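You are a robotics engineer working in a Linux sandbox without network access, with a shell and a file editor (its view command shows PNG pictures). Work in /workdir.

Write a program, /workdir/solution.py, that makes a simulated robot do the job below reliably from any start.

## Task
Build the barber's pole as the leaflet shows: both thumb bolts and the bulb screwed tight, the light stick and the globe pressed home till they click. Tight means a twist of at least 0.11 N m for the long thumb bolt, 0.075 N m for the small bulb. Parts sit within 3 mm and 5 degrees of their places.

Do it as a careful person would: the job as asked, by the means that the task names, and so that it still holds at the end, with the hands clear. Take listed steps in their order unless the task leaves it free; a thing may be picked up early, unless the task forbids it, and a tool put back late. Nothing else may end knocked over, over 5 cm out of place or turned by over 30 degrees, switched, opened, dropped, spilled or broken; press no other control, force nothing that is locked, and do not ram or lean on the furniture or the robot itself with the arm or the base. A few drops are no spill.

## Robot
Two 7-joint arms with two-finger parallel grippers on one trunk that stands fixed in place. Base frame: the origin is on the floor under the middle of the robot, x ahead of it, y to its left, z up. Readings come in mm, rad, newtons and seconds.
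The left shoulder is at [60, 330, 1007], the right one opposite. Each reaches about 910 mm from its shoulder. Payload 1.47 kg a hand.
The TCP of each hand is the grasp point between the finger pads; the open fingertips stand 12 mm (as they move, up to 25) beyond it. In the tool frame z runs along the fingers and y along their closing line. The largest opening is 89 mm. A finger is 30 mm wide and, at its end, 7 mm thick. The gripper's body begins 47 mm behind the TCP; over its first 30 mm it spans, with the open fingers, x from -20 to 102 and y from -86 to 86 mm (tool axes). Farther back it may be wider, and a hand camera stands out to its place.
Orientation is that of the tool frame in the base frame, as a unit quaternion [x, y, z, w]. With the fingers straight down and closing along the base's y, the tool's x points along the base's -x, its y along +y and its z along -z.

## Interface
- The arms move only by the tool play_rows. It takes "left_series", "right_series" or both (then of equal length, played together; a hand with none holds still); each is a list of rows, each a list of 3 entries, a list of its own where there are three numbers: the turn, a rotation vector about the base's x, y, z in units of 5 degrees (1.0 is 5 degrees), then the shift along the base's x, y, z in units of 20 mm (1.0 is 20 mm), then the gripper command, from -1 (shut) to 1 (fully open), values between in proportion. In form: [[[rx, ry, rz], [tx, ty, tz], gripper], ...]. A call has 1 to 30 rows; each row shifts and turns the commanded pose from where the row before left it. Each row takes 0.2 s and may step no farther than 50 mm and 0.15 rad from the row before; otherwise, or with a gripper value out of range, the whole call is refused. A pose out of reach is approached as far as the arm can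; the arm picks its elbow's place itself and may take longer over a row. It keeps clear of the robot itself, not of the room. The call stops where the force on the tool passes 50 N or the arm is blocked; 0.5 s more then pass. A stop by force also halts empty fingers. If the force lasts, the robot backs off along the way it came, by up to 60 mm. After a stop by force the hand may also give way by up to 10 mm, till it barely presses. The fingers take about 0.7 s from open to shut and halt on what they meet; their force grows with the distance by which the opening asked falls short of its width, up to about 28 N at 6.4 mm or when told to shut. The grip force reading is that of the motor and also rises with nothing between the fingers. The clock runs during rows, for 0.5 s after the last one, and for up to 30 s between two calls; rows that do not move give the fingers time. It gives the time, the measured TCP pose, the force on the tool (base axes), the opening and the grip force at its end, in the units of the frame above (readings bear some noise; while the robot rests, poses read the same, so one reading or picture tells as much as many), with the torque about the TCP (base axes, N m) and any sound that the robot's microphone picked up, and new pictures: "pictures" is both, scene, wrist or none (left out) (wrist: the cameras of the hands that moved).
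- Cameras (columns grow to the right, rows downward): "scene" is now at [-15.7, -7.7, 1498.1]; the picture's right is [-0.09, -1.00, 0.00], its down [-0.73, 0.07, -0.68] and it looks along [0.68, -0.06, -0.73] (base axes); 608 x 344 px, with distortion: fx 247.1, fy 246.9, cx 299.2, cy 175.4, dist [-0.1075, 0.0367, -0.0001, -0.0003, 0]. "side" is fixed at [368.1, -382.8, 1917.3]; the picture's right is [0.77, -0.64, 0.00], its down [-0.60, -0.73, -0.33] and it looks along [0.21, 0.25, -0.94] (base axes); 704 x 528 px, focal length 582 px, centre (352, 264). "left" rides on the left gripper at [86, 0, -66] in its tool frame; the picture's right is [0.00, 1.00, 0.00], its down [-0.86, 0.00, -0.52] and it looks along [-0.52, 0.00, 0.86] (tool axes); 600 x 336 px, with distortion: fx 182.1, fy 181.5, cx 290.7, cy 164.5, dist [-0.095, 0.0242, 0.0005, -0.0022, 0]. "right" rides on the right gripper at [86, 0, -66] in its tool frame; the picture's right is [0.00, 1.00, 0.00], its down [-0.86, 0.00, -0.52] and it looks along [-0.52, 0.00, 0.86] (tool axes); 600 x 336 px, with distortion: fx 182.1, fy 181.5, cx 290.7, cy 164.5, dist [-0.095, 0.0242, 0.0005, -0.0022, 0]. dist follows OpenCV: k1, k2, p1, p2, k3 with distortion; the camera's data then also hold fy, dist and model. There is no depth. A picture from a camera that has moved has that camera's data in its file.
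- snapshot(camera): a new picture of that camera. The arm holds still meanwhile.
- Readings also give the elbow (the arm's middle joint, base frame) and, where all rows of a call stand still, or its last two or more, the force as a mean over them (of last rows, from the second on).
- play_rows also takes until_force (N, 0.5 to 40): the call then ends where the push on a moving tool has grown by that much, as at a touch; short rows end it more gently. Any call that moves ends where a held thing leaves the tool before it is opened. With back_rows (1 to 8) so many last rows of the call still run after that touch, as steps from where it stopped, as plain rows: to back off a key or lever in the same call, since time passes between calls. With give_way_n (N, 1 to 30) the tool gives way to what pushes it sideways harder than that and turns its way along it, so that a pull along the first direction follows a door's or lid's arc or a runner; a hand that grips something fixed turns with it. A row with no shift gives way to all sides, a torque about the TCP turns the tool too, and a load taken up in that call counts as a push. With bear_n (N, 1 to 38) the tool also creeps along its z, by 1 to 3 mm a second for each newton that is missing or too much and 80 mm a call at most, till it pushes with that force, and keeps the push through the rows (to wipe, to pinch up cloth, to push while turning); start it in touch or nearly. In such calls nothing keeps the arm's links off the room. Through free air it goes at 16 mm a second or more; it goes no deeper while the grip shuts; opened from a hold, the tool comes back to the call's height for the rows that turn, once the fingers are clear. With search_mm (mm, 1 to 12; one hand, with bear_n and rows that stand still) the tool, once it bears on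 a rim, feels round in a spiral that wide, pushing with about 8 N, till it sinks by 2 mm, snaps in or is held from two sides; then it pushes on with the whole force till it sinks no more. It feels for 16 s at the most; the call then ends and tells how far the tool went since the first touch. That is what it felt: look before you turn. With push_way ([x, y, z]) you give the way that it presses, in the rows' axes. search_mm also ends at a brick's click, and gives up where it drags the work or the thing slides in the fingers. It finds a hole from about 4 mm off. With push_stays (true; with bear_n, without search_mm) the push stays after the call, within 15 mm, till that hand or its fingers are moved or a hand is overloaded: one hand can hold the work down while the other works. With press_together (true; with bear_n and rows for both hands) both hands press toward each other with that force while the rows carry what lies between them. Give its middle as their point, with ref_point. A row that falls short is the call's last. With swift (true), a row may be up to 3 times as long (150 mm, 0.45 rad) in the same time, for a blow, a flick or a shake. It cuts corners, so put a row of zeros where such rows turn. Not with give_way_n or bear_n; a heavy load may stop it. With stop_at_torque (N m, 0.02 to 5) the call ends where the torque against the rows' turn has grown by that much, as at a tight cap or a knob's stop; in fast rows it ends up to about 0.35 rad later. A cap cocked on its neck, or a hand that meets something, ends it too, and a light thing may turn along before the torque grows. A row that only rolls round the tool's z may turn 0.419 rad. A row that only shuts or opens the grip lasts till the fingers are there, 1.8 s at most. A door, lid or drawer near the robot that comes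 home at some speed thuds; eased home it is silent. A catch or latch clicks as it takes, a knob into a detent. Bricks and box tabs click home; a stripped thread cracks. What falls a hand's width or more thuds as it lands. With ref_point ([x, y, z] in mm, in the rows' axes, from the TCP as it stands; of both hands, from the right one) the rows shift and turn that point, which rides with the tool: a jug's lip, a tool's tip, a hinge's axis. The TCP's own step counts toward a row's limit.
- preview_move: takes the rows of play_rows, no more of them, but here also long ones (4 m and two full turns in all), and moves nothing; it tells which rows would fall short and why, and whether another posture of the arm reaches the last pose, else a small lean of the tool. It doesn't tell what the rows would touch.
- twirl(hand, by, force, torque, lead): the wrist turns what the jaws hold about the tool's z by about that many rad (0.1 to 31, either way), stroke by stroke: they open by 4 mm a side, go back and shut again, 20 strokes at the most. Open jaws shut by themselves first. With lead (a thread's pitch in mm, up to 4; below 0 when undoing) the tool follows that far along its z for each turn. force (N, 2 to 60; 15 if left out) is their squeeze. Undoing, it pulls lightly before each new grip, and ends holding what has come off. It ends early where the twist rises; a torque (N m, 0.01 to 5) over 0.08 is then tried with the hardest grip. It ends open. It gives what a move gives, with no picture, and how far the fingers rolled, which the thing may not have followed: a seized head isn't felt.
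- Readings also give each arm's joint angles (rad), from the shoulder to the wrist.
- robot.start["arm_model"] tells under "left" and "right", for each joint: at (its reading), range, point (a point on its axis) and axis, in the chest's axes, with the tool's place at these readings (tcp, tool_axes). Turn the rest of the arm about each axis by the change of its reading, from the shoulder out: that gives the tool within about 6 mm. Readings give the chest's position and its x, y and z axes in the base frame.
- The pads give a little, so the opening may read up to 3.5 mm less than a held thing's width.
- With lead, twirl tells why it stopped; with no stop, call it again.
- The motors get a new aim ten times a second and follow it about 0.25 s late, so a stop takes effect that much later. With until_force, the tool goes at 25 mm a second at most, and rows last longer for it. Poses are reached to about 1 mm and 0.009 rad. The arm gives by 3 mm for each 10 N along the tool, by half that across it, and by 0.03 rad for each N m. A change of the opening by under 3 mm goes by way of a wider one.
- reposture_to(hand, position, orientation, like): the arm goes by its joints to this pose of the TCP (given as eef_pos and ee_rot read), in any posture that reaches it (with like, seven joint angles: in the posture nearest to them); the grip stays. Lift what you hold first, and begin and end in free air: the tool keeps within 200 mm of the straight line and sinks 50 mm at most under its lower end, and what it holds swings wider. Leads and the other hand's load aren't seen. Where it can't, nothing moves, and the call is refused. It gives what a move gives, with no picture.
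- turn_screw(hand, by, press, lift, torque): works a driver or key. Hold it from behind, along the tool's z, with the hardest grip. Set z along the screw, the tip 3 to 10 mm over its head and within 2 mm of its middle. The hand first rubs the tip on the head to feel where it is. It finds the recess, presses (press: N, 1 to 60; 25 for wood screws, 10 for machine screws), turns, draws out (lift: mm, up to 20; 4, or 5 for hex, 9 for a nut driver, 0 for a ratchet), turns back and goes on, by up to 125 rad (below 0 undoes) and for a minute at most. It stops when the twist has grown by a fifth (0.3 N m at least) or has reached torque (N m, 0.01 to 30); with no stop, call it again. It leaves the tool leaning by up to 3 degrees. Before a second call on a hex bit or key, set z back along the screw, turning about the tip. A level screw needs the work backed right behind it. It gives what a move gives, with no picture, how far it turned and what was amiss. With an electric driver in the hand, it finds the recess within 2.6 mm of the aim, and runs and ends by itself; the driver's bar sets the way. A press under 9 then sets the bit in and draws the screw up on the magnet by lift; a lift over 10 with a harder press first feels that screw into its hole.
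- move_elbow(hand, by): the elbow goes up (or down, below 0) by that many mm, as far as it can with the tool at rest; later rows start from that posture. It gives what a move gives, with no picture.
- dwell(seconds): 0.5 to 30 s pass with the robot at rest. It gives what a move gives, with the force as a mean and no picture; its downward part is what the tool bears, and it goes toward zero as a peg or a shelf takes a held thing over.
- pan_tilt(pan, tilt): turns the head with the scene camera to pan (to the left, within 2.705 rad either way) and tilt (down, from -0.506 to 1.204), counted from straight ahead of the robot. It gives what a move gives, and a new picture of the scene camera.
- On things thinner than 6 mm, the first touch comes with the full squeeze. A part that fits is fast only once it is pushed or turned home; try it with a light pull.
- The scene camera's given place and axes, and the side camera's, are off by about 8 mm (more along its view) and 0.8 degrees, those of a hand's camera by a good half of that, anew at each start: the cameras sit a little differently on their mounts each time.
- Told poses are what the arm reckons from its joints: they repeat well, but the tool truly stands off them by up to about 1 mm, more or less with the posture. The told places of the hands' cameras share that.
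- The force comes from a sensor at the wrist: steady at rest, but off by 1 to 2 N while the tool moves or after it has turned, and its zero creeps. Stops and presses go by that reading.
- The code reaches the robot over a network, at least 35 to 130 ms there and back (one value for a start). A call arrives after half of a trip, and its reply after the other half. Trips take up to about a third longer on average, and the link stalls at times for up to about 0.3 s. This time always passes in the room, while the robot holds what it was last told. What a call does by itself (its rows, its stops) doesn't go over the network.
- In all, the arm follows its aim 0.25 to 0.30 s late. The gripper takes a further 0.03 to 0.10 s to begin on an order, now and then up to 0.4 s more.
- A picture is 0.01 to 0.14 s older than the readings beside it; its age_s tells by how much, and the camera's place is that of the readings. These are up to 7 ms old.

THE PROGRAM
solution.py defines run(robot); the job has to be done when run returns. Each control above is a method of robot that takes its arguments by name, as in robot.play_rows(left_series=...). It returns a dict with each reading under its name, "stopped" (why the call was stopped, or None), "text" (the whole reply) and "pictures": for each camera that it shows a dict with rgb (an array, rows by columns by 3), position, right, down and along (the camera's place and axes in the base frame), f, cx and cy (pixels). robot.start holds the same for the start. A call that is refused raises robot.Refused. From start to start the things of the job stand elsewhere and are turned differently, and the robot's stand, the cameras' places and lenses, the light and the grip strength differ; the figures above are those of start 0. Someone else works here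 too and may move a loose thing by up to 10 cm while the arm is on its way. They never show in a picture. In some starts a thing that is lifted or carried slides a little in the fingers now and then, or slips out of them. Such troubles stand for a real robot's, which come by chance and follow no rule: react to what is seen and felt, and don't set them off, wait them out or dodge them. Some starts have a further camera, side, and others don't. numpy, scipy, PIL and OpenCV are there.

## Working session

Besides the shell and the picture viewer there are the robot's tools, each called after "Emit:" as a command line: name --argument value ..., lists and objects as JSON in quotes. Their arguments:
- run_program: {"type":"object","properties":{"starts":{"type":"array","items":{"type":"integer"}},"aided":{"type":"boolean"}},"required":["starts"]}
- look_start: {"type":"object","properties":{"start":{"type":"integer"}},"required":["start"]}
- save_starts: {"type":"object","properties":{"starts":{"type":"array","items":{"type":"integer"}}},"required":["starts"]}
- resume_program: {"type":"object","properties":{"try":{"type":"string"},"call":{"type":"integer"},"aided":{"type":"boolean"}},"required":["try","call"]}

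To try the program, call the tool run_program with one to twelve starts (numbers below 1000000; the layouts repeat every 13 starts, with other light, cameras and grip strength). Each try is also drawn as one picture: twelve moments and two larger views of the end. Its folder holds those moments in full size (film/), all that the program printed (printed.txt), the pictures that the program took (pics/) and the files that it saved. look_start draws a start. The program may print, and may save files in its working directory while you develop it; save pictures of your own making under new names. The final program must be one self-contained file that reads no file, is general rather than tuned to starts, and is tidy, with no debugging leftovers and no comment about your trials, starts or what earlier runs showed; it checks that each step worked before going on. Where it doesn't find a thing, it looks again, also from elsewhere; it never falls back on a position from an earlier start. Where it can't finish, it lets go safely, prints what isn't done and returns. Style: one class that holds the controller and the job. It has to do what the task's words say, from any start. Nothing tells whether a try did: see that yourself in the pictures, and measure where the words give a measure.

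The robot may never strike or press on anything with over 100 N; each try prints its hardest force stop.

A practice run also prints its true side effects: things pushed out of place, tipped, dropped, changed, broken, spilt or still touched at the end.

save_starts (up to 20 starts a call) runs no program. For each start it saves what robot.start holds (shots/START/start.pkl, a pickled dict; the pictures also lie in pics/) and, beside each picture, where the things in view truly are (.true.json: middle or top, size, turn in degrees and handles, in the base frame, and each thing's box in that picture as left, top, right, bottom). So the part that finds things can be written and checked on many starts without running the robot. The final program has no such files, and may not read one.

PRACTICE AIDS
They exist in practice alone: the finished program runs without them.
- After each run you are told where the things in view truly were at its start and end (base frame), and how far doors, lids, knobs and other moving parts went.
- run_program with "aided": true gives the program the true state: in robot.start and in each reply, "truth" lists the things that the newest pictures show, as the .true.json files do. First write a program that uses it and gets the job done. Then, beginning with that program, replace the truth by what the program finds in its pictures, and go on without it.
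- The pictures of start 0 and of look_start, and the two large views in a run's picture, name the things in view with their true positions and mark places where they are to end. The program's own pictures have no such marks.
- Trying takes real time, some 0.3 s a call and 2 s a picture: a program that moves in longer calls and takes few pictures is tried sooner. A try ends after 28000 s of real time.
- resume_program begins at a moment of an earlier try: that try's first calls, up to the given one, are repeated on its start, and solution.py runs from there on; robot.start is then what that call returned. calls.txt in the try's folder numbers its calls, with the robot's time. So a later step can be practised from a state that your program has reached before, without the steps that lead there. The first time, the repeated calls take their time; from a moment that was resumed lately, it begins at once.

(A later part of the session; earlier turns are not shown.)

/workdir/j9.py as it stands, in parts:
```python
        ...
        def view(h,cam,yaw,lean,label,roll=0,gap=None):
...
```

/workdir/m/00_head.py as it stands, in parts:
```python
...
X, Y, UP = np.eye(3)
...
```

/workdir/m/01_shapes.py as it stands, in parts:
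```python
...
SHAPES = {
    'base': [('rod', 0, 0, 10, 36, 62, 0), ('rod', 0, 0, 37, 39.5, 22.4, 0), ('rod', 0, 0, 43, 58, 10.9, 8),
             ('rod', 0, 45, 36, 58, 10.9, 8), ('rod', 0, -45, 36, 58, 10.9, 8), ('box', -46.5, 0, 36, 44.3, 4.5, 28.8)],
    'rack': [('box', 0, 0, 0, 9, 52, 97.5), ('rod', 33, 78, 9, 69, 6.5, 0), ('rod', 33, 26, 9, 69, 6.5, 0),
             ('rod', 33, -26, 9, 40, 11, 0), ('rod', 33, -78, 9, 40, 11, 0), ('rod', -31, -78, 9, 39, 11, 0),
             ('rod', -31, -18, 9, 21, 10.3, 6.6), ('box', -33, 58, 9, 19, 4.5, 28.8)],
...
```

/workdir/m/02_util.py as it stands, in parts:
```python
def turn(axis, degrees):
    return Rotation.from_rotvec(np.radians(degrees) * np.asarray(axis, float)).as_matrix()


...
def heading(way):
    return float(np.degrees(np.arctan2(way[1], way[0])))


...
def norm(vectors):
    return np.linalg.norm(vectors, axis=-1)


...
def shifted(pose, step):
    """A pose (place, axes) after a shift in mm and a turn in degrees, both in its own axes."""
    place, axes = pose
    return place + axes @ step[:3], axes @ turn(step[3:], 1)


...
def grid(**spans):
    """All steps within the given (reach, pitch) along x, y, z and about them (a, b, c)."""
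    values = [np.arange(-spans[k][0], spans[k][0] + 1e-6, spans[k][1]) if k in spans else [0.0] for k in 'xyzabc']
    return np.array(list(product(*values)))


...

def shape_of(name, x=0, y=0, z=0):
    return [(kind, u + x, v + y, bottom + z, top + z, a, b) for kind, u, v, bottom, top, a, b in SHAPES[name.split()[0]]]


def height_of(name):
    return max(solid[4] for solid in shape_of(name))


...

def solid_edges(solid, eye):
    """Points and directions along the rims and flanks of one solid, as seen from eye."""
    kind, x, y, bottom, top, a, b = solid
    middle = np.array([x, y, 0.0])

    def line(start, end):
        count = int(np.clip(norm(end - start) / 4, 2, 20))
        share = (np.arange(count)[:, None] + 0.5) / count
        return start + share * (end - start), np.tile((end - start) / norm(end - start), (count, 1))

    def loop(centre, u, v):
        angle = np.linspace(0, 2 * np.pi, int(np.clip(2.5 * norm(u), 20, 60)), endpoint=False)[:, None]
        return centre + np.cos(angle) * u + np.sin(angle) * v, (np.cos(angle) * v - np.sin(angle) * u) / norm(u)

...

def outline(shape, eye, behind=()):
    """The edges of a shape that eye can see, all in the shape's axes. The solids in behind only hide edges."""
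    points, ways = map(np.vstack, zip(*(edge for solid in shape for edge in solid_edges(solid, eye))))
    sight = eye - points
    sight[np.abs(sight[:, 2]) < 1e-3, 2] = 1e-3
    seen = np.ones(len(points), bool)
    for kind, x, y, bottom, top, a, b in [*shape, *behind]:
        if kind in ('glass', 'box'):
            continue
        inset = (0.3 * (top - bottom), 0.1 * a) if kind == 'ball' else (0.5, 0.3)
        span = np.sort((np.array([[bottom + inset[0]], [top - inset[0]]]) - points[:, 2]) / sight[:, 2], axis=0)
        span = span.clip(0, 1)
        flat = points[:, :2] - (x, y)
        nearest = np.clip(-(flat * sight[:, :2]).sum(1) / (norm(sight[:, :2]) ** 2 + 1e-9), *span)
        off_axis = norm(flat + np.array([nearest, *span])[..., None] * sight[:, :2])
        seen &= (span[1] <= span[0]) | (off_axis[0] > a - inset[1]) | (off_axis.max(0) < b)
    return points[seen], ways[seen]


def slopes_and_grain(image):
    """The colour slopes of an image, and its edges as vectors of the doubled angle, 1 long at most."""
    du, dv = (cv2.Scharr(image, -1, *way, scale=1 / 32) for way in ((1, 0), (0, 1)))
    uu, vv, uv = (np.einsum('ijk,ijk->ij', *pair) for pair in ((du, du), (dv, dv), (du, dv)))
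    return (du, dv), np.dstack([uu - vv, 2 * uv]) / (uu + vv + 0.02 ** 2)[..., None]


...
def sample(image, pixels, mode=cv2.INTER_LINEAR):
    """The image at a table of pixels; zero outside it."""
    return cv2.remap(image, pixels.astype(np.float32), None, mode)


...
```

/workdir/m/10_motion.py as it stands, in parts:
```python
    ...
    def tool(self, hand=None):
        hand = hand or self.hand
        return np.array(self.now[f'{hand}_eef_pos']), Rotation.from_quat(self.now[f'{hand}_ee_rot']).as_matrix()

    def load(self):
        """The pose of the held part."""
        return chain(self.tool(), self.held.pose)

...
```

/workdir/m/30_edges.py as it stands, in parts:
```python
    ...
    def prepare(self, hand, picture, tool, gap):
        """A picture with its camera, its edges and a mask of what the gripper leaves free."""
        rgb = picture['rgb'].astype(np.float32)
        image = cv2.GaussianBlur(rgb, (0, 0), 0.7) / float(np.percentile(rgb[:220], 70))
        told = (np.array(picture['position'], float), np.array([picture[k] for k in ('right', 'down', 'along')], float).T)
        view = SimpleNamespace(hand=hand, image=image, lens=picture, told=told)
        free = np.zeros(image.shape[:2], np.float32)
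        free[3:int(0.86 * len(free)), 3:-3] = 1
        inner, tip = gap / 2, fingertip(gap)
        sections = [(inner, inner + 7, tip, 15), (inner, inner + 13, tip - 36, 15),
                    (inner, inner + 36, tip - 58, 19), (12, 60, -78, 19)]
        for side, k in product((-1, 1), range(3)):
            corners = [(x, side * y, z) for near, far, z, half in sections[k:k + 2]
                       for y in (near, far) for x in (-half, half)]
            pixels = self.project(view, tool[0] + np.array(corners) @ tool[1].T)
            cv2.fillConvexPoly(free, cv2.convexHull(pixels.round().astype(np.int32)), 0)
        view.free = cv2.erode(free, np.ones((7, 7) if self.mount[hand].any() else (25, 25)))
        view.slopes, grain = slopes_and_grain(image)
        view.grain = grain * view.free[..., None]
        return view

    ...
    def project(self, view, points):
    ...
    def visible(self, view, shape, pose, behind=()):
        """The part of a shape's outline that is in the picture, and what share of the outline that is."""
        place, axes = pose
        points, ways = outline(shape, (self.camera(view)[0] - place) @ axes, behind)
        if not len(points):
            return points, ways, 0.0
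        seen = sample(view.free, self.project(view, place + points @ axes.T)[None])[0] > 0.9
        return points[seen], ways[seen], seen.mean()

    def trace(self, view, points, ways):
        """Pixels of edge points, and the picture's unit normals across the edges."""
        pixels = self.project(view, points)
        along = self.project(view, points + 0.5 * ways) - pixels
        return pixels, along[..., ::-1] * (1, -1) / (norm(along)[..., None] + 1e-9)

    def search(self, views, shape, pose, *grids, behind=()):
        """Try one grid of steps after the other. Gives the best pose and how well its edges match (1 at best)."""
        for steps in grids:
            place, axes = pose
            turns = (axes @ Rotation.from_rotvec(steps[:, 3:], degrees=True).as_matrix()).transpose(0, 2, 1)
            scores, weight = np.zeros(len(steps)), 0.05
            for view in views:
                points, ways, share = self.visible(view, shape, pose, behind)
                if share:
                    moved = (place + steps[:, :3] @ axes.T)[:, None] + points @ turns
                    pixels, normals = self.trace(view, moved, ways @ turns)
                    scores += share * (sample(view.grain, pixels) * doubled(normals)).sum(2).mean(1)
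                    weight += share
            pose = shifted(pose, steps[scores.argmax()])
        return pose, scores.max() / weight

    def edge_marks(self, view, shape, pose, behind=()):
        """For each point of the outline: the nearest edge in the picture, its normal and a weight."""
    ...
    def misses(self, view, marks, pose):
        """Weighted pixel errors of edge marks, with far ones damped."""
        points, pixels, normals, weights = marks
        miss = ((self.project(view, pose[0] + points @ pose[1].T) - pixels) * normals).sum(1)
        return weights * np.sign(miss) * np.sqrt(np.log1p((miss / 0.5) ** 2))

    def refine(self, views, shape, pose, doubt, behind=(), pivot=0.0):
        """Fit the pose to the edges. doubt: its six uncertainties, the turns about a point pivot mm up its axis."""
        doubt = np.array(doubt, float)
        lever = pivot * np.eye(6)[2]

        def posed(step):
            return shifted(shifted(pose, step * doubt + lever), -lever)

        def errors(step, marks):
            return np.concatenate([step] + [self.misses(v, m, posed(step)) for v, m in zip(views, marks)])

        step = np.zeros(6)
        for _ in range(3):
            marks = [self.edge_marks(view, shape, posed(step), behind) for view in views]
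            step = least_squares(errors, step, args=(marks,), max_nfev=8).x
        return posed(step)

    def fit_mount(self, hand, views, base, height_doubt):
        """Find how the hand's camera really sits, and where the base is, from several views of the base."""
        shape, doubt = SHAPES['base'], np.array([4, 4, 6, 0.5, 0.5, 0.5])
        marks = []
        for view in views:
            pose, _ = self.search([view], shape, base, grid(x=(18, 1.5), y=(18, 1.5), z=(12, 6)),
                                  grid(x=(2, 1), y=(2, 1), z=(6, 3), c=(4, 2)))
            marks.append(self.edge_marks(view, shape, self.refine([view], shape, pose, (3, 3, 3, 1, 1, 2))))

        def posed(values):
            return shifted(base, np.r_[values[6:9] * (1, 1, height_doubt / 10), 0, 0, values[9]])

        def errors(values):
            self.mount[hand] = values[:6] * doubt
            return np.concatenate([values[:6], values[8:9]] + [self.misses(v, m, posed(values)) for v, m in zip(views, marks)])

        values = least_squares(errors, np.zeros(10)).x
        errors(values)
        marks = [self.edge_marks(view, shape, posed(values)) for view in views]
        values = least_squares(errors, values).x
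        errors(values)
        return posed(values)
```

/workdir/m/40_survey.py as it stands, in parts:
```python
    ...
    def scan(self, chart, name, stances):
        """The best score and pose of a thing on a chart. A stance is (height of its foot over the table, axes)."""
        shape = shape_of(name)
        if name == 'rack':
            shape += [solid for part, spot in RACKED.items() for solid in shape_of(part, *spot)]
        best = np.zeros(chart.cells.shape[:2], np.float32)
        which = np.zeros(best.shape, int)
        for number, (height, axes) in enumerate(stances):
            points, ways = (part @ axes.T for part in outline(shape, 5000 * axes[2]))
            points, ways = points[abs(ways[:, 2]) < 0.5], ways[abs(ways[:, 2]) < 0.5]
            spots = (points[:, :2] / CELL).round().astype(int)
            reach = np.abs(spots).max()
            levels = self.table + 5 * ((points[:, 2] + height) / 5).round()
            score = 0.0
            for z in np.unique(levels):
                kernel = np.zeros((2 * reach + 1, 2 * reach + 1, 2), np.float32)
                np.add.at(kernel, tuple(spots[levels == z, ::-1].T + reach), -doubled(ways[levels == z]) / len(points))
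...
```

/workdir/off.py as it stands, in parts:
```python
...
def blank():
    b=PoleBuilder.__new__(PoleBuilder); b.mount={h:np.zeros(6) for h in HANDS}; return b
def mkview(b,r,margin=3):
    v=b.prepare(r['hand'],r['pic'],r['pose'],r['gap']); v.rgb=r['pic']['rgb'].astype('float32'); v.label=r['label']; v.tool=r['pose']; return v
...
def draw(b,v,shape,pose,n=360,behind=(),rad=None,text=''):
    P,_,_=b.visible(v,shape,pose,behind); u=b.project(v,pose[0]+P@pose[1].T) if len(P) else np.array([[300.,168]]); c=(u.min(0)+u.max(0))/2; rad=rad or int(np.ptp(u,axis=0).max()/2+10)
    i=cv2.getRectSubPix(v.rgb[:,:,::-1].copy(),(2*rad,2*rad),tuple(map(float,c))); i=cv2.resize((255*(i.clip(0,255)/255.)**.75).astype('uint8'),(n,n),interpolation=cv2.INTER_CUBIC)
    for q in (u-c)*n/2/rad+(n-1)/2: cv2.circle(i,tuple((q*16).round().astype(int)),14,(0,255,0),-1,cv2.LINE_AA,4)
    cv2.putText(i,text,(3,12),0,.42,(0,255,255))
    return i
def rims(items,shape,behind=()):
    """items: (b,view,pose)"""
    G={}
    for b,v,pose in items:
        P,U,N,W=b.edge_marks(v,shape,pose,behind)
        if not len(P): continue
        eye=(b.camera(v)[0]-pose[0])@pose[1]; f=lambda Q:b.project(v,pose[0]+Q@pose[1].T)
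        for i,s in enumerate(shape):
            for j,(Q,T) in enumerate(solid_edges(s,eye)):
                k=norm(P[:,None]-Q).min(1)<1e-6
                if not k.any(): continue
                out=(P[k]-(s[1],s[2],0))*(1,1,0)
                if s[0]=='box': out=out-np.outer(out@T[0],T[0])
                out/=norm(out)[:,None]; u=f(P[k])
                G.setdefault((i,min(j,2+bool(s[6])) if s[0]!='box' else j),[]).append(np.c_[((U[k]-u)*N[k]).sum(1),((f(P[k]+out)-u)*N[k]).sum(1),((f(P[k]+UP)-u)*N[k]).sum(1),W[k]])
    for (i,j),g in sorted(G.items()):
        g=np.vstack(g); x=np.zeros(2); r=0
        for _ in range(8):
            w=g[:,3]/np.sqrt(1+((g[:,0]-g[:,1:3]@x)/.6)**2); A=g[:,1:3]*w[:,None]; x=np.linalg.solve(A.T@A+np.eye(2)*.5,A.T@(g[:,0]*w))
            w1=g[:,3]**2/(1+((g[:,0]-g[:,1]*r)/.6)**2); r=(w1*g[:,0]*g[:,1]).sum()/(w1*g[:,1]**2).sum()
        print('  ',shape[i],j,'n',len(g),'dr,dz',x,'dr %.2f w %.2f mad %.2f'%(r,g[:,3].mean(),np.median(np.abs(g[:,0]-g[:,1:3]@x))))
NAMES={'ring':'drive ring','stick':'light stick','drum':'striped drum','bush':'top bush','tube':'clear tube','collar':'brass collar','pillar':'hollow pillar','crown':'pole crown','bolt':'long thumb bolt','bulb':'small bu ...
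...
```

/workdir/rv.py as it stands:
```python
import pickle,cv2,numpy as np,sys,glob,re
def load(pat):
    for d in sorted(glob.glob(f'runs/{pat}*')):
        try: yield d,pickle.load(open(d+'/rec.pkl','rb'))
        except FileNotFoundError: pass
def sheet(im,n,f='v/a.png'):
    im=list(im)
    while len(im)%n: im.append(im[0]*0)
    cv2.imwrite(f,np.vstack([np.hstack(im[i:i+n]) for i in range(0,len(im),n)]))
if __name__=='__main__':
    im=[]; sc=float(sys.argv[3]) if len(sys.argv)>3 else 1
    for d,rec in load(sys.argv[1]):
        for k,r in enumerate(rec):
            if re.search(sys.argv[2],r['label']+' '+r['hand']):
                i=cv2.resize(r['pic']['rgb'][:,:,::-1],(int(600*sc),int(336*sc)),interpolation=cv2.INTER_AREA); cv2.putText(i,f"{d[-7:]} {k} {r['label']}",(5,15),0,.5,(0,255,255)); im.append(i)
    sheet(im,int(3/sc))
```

```bash
cd /workdir && python - <<'E'
def sub(f,*pairs):
    s=open(f).read()
    for a,b in pairs:
        assert a in s,a
        s=s.replace(a,b)
    open(f,'w').write(s)
open('ed.py','w').write('''def sub(f,*pairs):
    s=open(f).read()
    for a,b in pairs:
        assert a in s,a
        s=s.replace(a,b)
    open(f,'w').write(s)
def between(f,a,b,new):
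    s=open(f).read(); i=s.index(a); j=s.index(b,i+1) if b else len(s)
    open(f,'w').write(s[:i]+new+s[j:])
''')
from ed import *
sub('m/02_util.py',
("""        count = int(np.clip(norm(end - start) / 4, 2, 20))
        share = (np.arange(count)[:, None] + 0.5) / count
""","""        near, far = norm(start - eye), norm(end - eye)
        count = int(np.clip(norm((start - eye) / near - (end - eye) / far) / pitch, 1, 24))
        share = (np.arange(count)[:, None] + 0.5) / count
        share = share * near / (share * near + (1 - share) * far)
"""),
("int(np.clip(2.5 * norm(u), 20, 60)), endpoint=False)[:, None]","count, endpoint=False)[:, None]"),
("        angle = np.linspace(0, 2 * np.pi, count","        count = int(np.clip(2 * np.pi * norm(u) / norm(centre - eye) / pitch, 10, 60))\n        angle = np.linspace(0, 2 * np.pi, count"),
("def solid_edges(solid, eye):","def solid_edges(solid, eye, pitch):"),
("as seen from eye.","pitch rad apart as seen from eye."),
("def outline(shape, eye, behind=()):","def outline(shape, eye, behind=(), pitch=0.01):"),
("solid_edges(solid, eye))","solid_edges(solid, eye, pitch))"))
sub('m/40_survey.py',("outline(shape, 5000 * axes[2])","outline(shape, 5000 * axes[2], pitch=0.0005)"))
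sub('off.py',("solid_edges(s,eye)","solid_edges(s,eye,.01)"))
sub('m/30_edges.py',
("""        view = SimpleNamespace(hand=hand, image=image, lens=picture, told=told)
        free = np.zeros(image.shape[:2], np.float32)
        free[3:int(0.86 * len(free)), 3:-3] = 1
""","""        view = SimpleNamespace(hand=hand, image=image, lens=picture, told=told, tool=tool, gap=gap)
        view.slopes, view.grain = slopes_and_grain(image)
        free = np.zeros(image.shape[:2], np.float32)
        free[3:int(0.86 * len(free)), 3:-3] = 1
"""),
("""        view.slopes, grain = slopes_and_grain(image)
        view.grain = grain * view.free[..., None]
""",""),
("""        seen = sample(view.free, self.project(view, place + points @ axes.T)[None])[0] > 0.9
""","""        spots = place + points @ axes.T
        x, y, _ = np.abs((spots - view.tool[0]) @ view.tool[1]).T
        between_fingers = (y < view.gap / 2 + 2) & (x < 100) & (norm((spots - view.tool[0])[:, :2]) < 36)
        seen = between_fingers | (sample(view.free, self.project(view, spots)[None])[0] > 0.9)
"""),
("moved = (place","spots = (place"),("self.trace(view, moved,","self.trace(view, spots,"))
between('m/30_edges.py',"    def refine(","    def fit_mount",'''    def refine(self, views, shape, pose, doubt, behind=()):
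        """Fit the pose to the edges; doubt gives its six uncertainties."""
        def errors(step, marks):
            return np.concatenate([step] + [self.misses(v, m, shifted(pose, step * doubt)) for v, m in zip(views, marks)])

        step = np.zeros(6)
        for _ in range(3):
            marks = [self.edge_marks(view, shape, shifted(pose, step * doubt), behind) for view in views]
            step = least_squares(errors, step, args=(marks,), max_nfev=8).x
        return shifted(pose, step * doubt)

    def measure(self, view, name, pose, grids, doubt, behind=()):
        """A part's pose and score after a search and a fit; turns are about its top, which is seen best."""
        top = height_of(name) * np.eye(6)[2]
        shape, behind = shape_of(name, z=-top[2]), displaced(behind, 0, 0, -top[2])
        pose, score = self.search([view], shape, shifted(pose, top), *grids, behind=behind)
        return shifted(self.refine([view], shape, pose, doubt, behind), -top), score

''')
between('m/02_util.py',"def shape_of","def height_of",'''def displaced(shape, x, y, z):
    return [(kind, u + x, v + y, bottom + z, top + z, a, b) for kind, u, v, bottom, top, a, b in shape]


def shape_of(name, x=0, y=0, z=0):
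    return displaced(SHAPES[name.split()[0]], x, y, z)


''')
E
cat > t7.py <<'E'
from off import *
# radii of held parts against truth
IT={}
for d,rec in load(sys.argv[1]):
  for r in rec:
    for tag,name,score,pose,shape,behind in r['notes']:
        if tag=='hold':
            n=name.split()[0]; b=blank(); b.mount[r['hand']]=r['mount']; v=mkview(b,r)
            t=min([t for t in r['truth'] if t['name']==NAMES[n]],key=lambda t:norm(t['centre'][:2]-pose[0][:2]))
            p=(np.array(t['centre'])-height_of(n)/2*UP,turn(UP,heading(pose[1][:,0])))
            p,sc=b.measure(v,n,p,[grid(x=(3,.5),y=(3,.5))],(1,1,0,.5,.5,1)); IT.setdefault(n,[]).append((b,v,p))
            q,sc=b.measure(v,n,p,[grid(x=(0,.5))],(1,1,5,.5,.5,1)); print(n,'%.2f %.1f;'%(sc,q[0][2]-p[0][2]),end=' ')
for n in IT: print(n); rims(IT[n],SHAPES[n])
sheet([draw(b,v,SHAPES[n],p,300) for n in IT for b,v,p in IT[n][:2]],6)
E
python t7.py 020
```

```text
ring 0.69 -2.2; ring 0.64 -2.7; stick 0.42 0.0; stick 0.61 2.5; drum 0.72 -0.7; drum 0.77 -1.2; bush 0.86 0.0; bush 0.72 -0.6; tube 0.55 -0.4; tube 0.60 0.4; tube 0.59 -0.4; tube 0.59 0.3; collar 0.94 -0.9; collar 0.91 -0.2; pillar 0.50 -2.5; pillar 0.66 -5.6; pillar 0.60 -5.9; pillar 0.68 -1.5; pillar 0.72 -5.0; crown 0.63 0.1; crown 0.60 -0.2; bolt 0.57 -6.6; bolt 0.62 -5.2; bolt 0.65 -4.3; bolt 0.74 -7.9; bulb 0.54 -2.9; bulb 0.51 -2.3; globe 0.80 1.6; globe 0.81 0.4; globe 0.87 1.1; globe 0.86 0.7; ring
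   ('rod', 0, 0, 0, 5, 19.4, 11.2) 0 n 53 dr,dz [ 0.29 -1.19] dr 0.44 w 0.76 mad 1.01
   ('rod', 0, 0, 0, 5, 19.4, 11.2) 1 n 8 dr,dz [0. 0.] dr 0.95 w 0.00 mad 2.50
   ('rod', 0, 0, 0, 5, 19.4, 11.2) 2 n 45 dr,dz [ 0.13 -0.08] dr 0.14 w 0.90 mad 0.93
   ('rod', 0, 0, 5, 20, 16.1, 11) 0 n 120 dr,dz [-0.81  0.33] dr -0.76 w 0.97 mad 0.34
   ('rod', 0, 0, 5, 20, 16.1, 11) 1 n 114 dr,dz [-0.21  0.27] dr -0.20 w 0.96 mad 0.19
   ('rod', 0, 0, 5, 20, 16.1, 11) 2 n 52 dr,dz [-0.01 -0.07] dr 0.01 w 0.78 mad 0.14
   ('rod', 0, 0, 5, 20, 16.1, 11) 3 n 14 dr,dz [-0.99  0.  ] dr -1.03 w 0.70 mad 0.68
stick
   ('rod', 0, 0, 0, 128, 6.7, 0) 0 n 82 dr,dz [0.09 0.17] dr 0.08 w 0.69 mad 0.94
   ('rod', 0, 0, 0, 128, 6.7, 0) 1 n 20 dr,dz [ 0.07 -0.05] dr 0.09 w 0.82 mad 0.56
   ('rod', 0, 0, 0, 128, 6.7, 0) 2 n 82 dr,dz [ 0.13 -0.  ] dr 0.14 w 0.60 mad 0.95
drum
   ('rod', 0, 0, 0, 118, 19, 16.5) 0 n 120 dr,dz [-0.34  0.3 ] dr -0.31 w 0.91 mad 0.30
   ('rod', 0, 0, 0, 118, 19, 16.5) 1 n 120 dr,dz [ 0.05 -0.41] dr 0.02 w 0.93 mad 0.18
   ('rod', 0, 0, 0, 118, 19, 16.5) 2 n 44 dr,dz [ 0.03 -0.07] dr 0.04 w 0.94 mad 0.25
   ('rod', 0, 0, 0, 118, 19, 16.5) 3 n 70 dr,dz [-0.36  0.  ] dr -0.37 w 0.92 mad 0.50
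bush
   ('rod', 0, 0, 0, 6, 16.4, 7.5) 1 n 22 dr,dz [-0.94 -0.57] dr -1.13 w 0.99 mad 0.11
   ('rod', 0, 0, 6, 16, 18.7, 7.4) 0 n 120 dr,dz [-0.11  0.13] dr -0.09 w 0.97 mad 0.15
   ('rod', 0, 0, 6, 16, 18.7, 7.4) 1 n 74 dr,dz [ 0.25 -0.13] dr 0.23 w 0.94 mad 0.34
   ('rod', 0, 0, 6, 16, 18.7, 7.4) 2 n 48 dr,dz [-0.01 -0.55] dr 0.02 w 0.95 mad 0.58
   ('rod', 0, 0, 6, 16, 18.7, 7.4) 3 n 4 dr,dz [-0.2  0. ] dr -0.25 w 0.97 mad 0.45
tube
   ('glass', 0, 0, 0, 150, 24.6, 0) 0 n 240 dr,dz [-0.03  0.1 ] dr -0.00 w 0.83 mad 0.31
   ('glass', 0, 0, 0, 150, 24.6, 0) 1 n 240 dr,dz [-0.38 -0.07] dr -0.39 w 0.84 mad 0.59
   ('glass', 0, 0, 0, 150, 24.6, 0) 2 n 142 dr,dz [0.08 0.  ] dr 0.09 w 0.82 mad 0.33
collar
   ('rod', 0, 0, 0, 18, 29.1, 26.2) 0 n 120 dr,dz [-0.56  0.62] dr -0.41 w 1.00 mad 0.20
   ('rod', 0, 0, 0, 18, 29.1, 26.2) 1 n 120 dr,dz [0.08 0.65] dr 0.22 w 0.99 mad 0.15
pillar
   ('rod', 0, 0, 0, 142, 6.8, 3.8) 0 n 200 dr,dz [-0.27  0.06] dr -0.26 w 0.96 mad 0.49
   ('rod', 0, 0, 0, 142, 6.8, 3.8) 1 n 110 dr,dz [ 0.55 -0.33] dr 0.52 w 0.97 mad 0.46
   ('rod', 0, 0, 0, 142, 6.8, 3.8) 2 n 47 dr,dz [-0.04 -0.18] dr -0.03 w 0.80 mad 0.34
   ('rod', 0, 0, 0, 142, 6.8, 3.8) 3 n 208 dr,dz [-0.31  0.  ] dr -0.31 w 0.86 mad 0.59
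crown
   ('rod', 0, 0, 0, 14, 28.8, 0) 0 n 48 dr,dz [ 0.33 -0.5 ] dr 0.23 w 0.85 mad 0.42
   ('rod', 0, 0, 0, 14, 28.8, 0) 1 n 27 dr,dz [ 0.   -0.07] dr 0.01 w 0.82 mad 0.13
   ('rod', 0, 0, 0, 14, 28.8, 0) 2 n 2 dr,dz [-0.18  0.  ] dr -0.21 w 1.00 mad 0.04
   ('rod', 0, 0, 24, 38, 11.7, 6.9) 0 n 118 dr,dz [-0.36  0.08] dr -0.35 w 0.92 mad 0.35
   ('rod', 0, 0, 24, 38, 11.7, 6.9) 1 n 70 dr,dz [0.21 0.08] dr 0.22 w 0.88 mad 0.42
   ('rod', 0, 0, 24, 38, 11.7, 6.9) 2 n 50 dr,dz [-0.09 -0.6 ] dr -0.02 w 0.98 mad 0.23
   ('rod', 0, 0, 24, 38, 11.7, 6.9) 3 n 8 dr,dz [-0.4  0. ] dr -0.43 w 0.97 mad 0.37
   ('rod', 0, -45, 0, 14.5, 11.6, 4) 0 n 100 dr,dz [ 0.06 -0.25] dr 0.02 w 0.84 mad 0.11
   ('rod', 0, -45, 0, 14.5, 11.6, 4) 1 n 34 dr,dz [ 0.38 -0.25] dr 0.38 w 1.00 mad 0.10
   ('rod', 0, -45, 0, 14.5, 11.6, 4) 2 n 42 dr,dz [-0.27 -0.04] dr -0.31 w 0.57 mad 1.06
   ('rod', 0, -45, 0, 14.5, 11.6, 4) 3 n 6 dr,dz [-0.05  0.  ] dr -0.06 w 0.69 mad 0.69
bolt
   ('rod', 0, 0, 0, 155, 3, 0) 1 n 26 dr,dz [-0.05 -0.13] dr -0.06 w 0.74 mad 0.56
   ('rod', 0, 0, 0, 155, 3, 0) 2 n 90 dr,dz [-0.15  0.  ] dr -0.16 w 0.83 mad 0.29
   ('rod', 0, 0, 155, 173, 9.6, 0) 0 n 232 dr,dz [-0.18 -0.14] dr -0.19 w 0.76 mad 0.69
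   ('rod', 0, 0, 155, 173, 9.6, 0) 1 n 100 dr,dz [-0.08 -0.59] dr 0.02 w 0.88 mad 0.44
   ('rod', 0, 0, 155, 173, 9.6, 0) 2 n 40 dr,dz [-0.26 -0.  ] dr -0.26 w 0.68 mad 0.75
bulb
   ('rod', 0, 0, 0, 14, 6, 0) 1 n 13 dr,dz [-0.24  0.14] dr -0.29 w 0.85 mad 0.30
   ('ball', 0, 0, 13.5, 41, 11, 0) 0 n 80 dr,dz [ 0.02 -1.39] dr 0.13 w 0.59 mad 0.80
   ('rod', 0, 0, 41, 42.5, 8.2, 0) 0 n 92 dr,dz [-0.14 -0.48] dr -0.15 w 0.92 mad 0.25
   ('rod', 0, 0, 41, 42.5, 8.2, 0) 1 n 64 dr,dz [-0.21  0.41] dr -0.23 w 0.94 mad 0.19
globe
   ('ball', 0, 0, 9, 65, 27.9, 0) 0 n 240 dr,dz [ 0.46 -0.98] dr 0.17 w 0.96 mad 0.23
```

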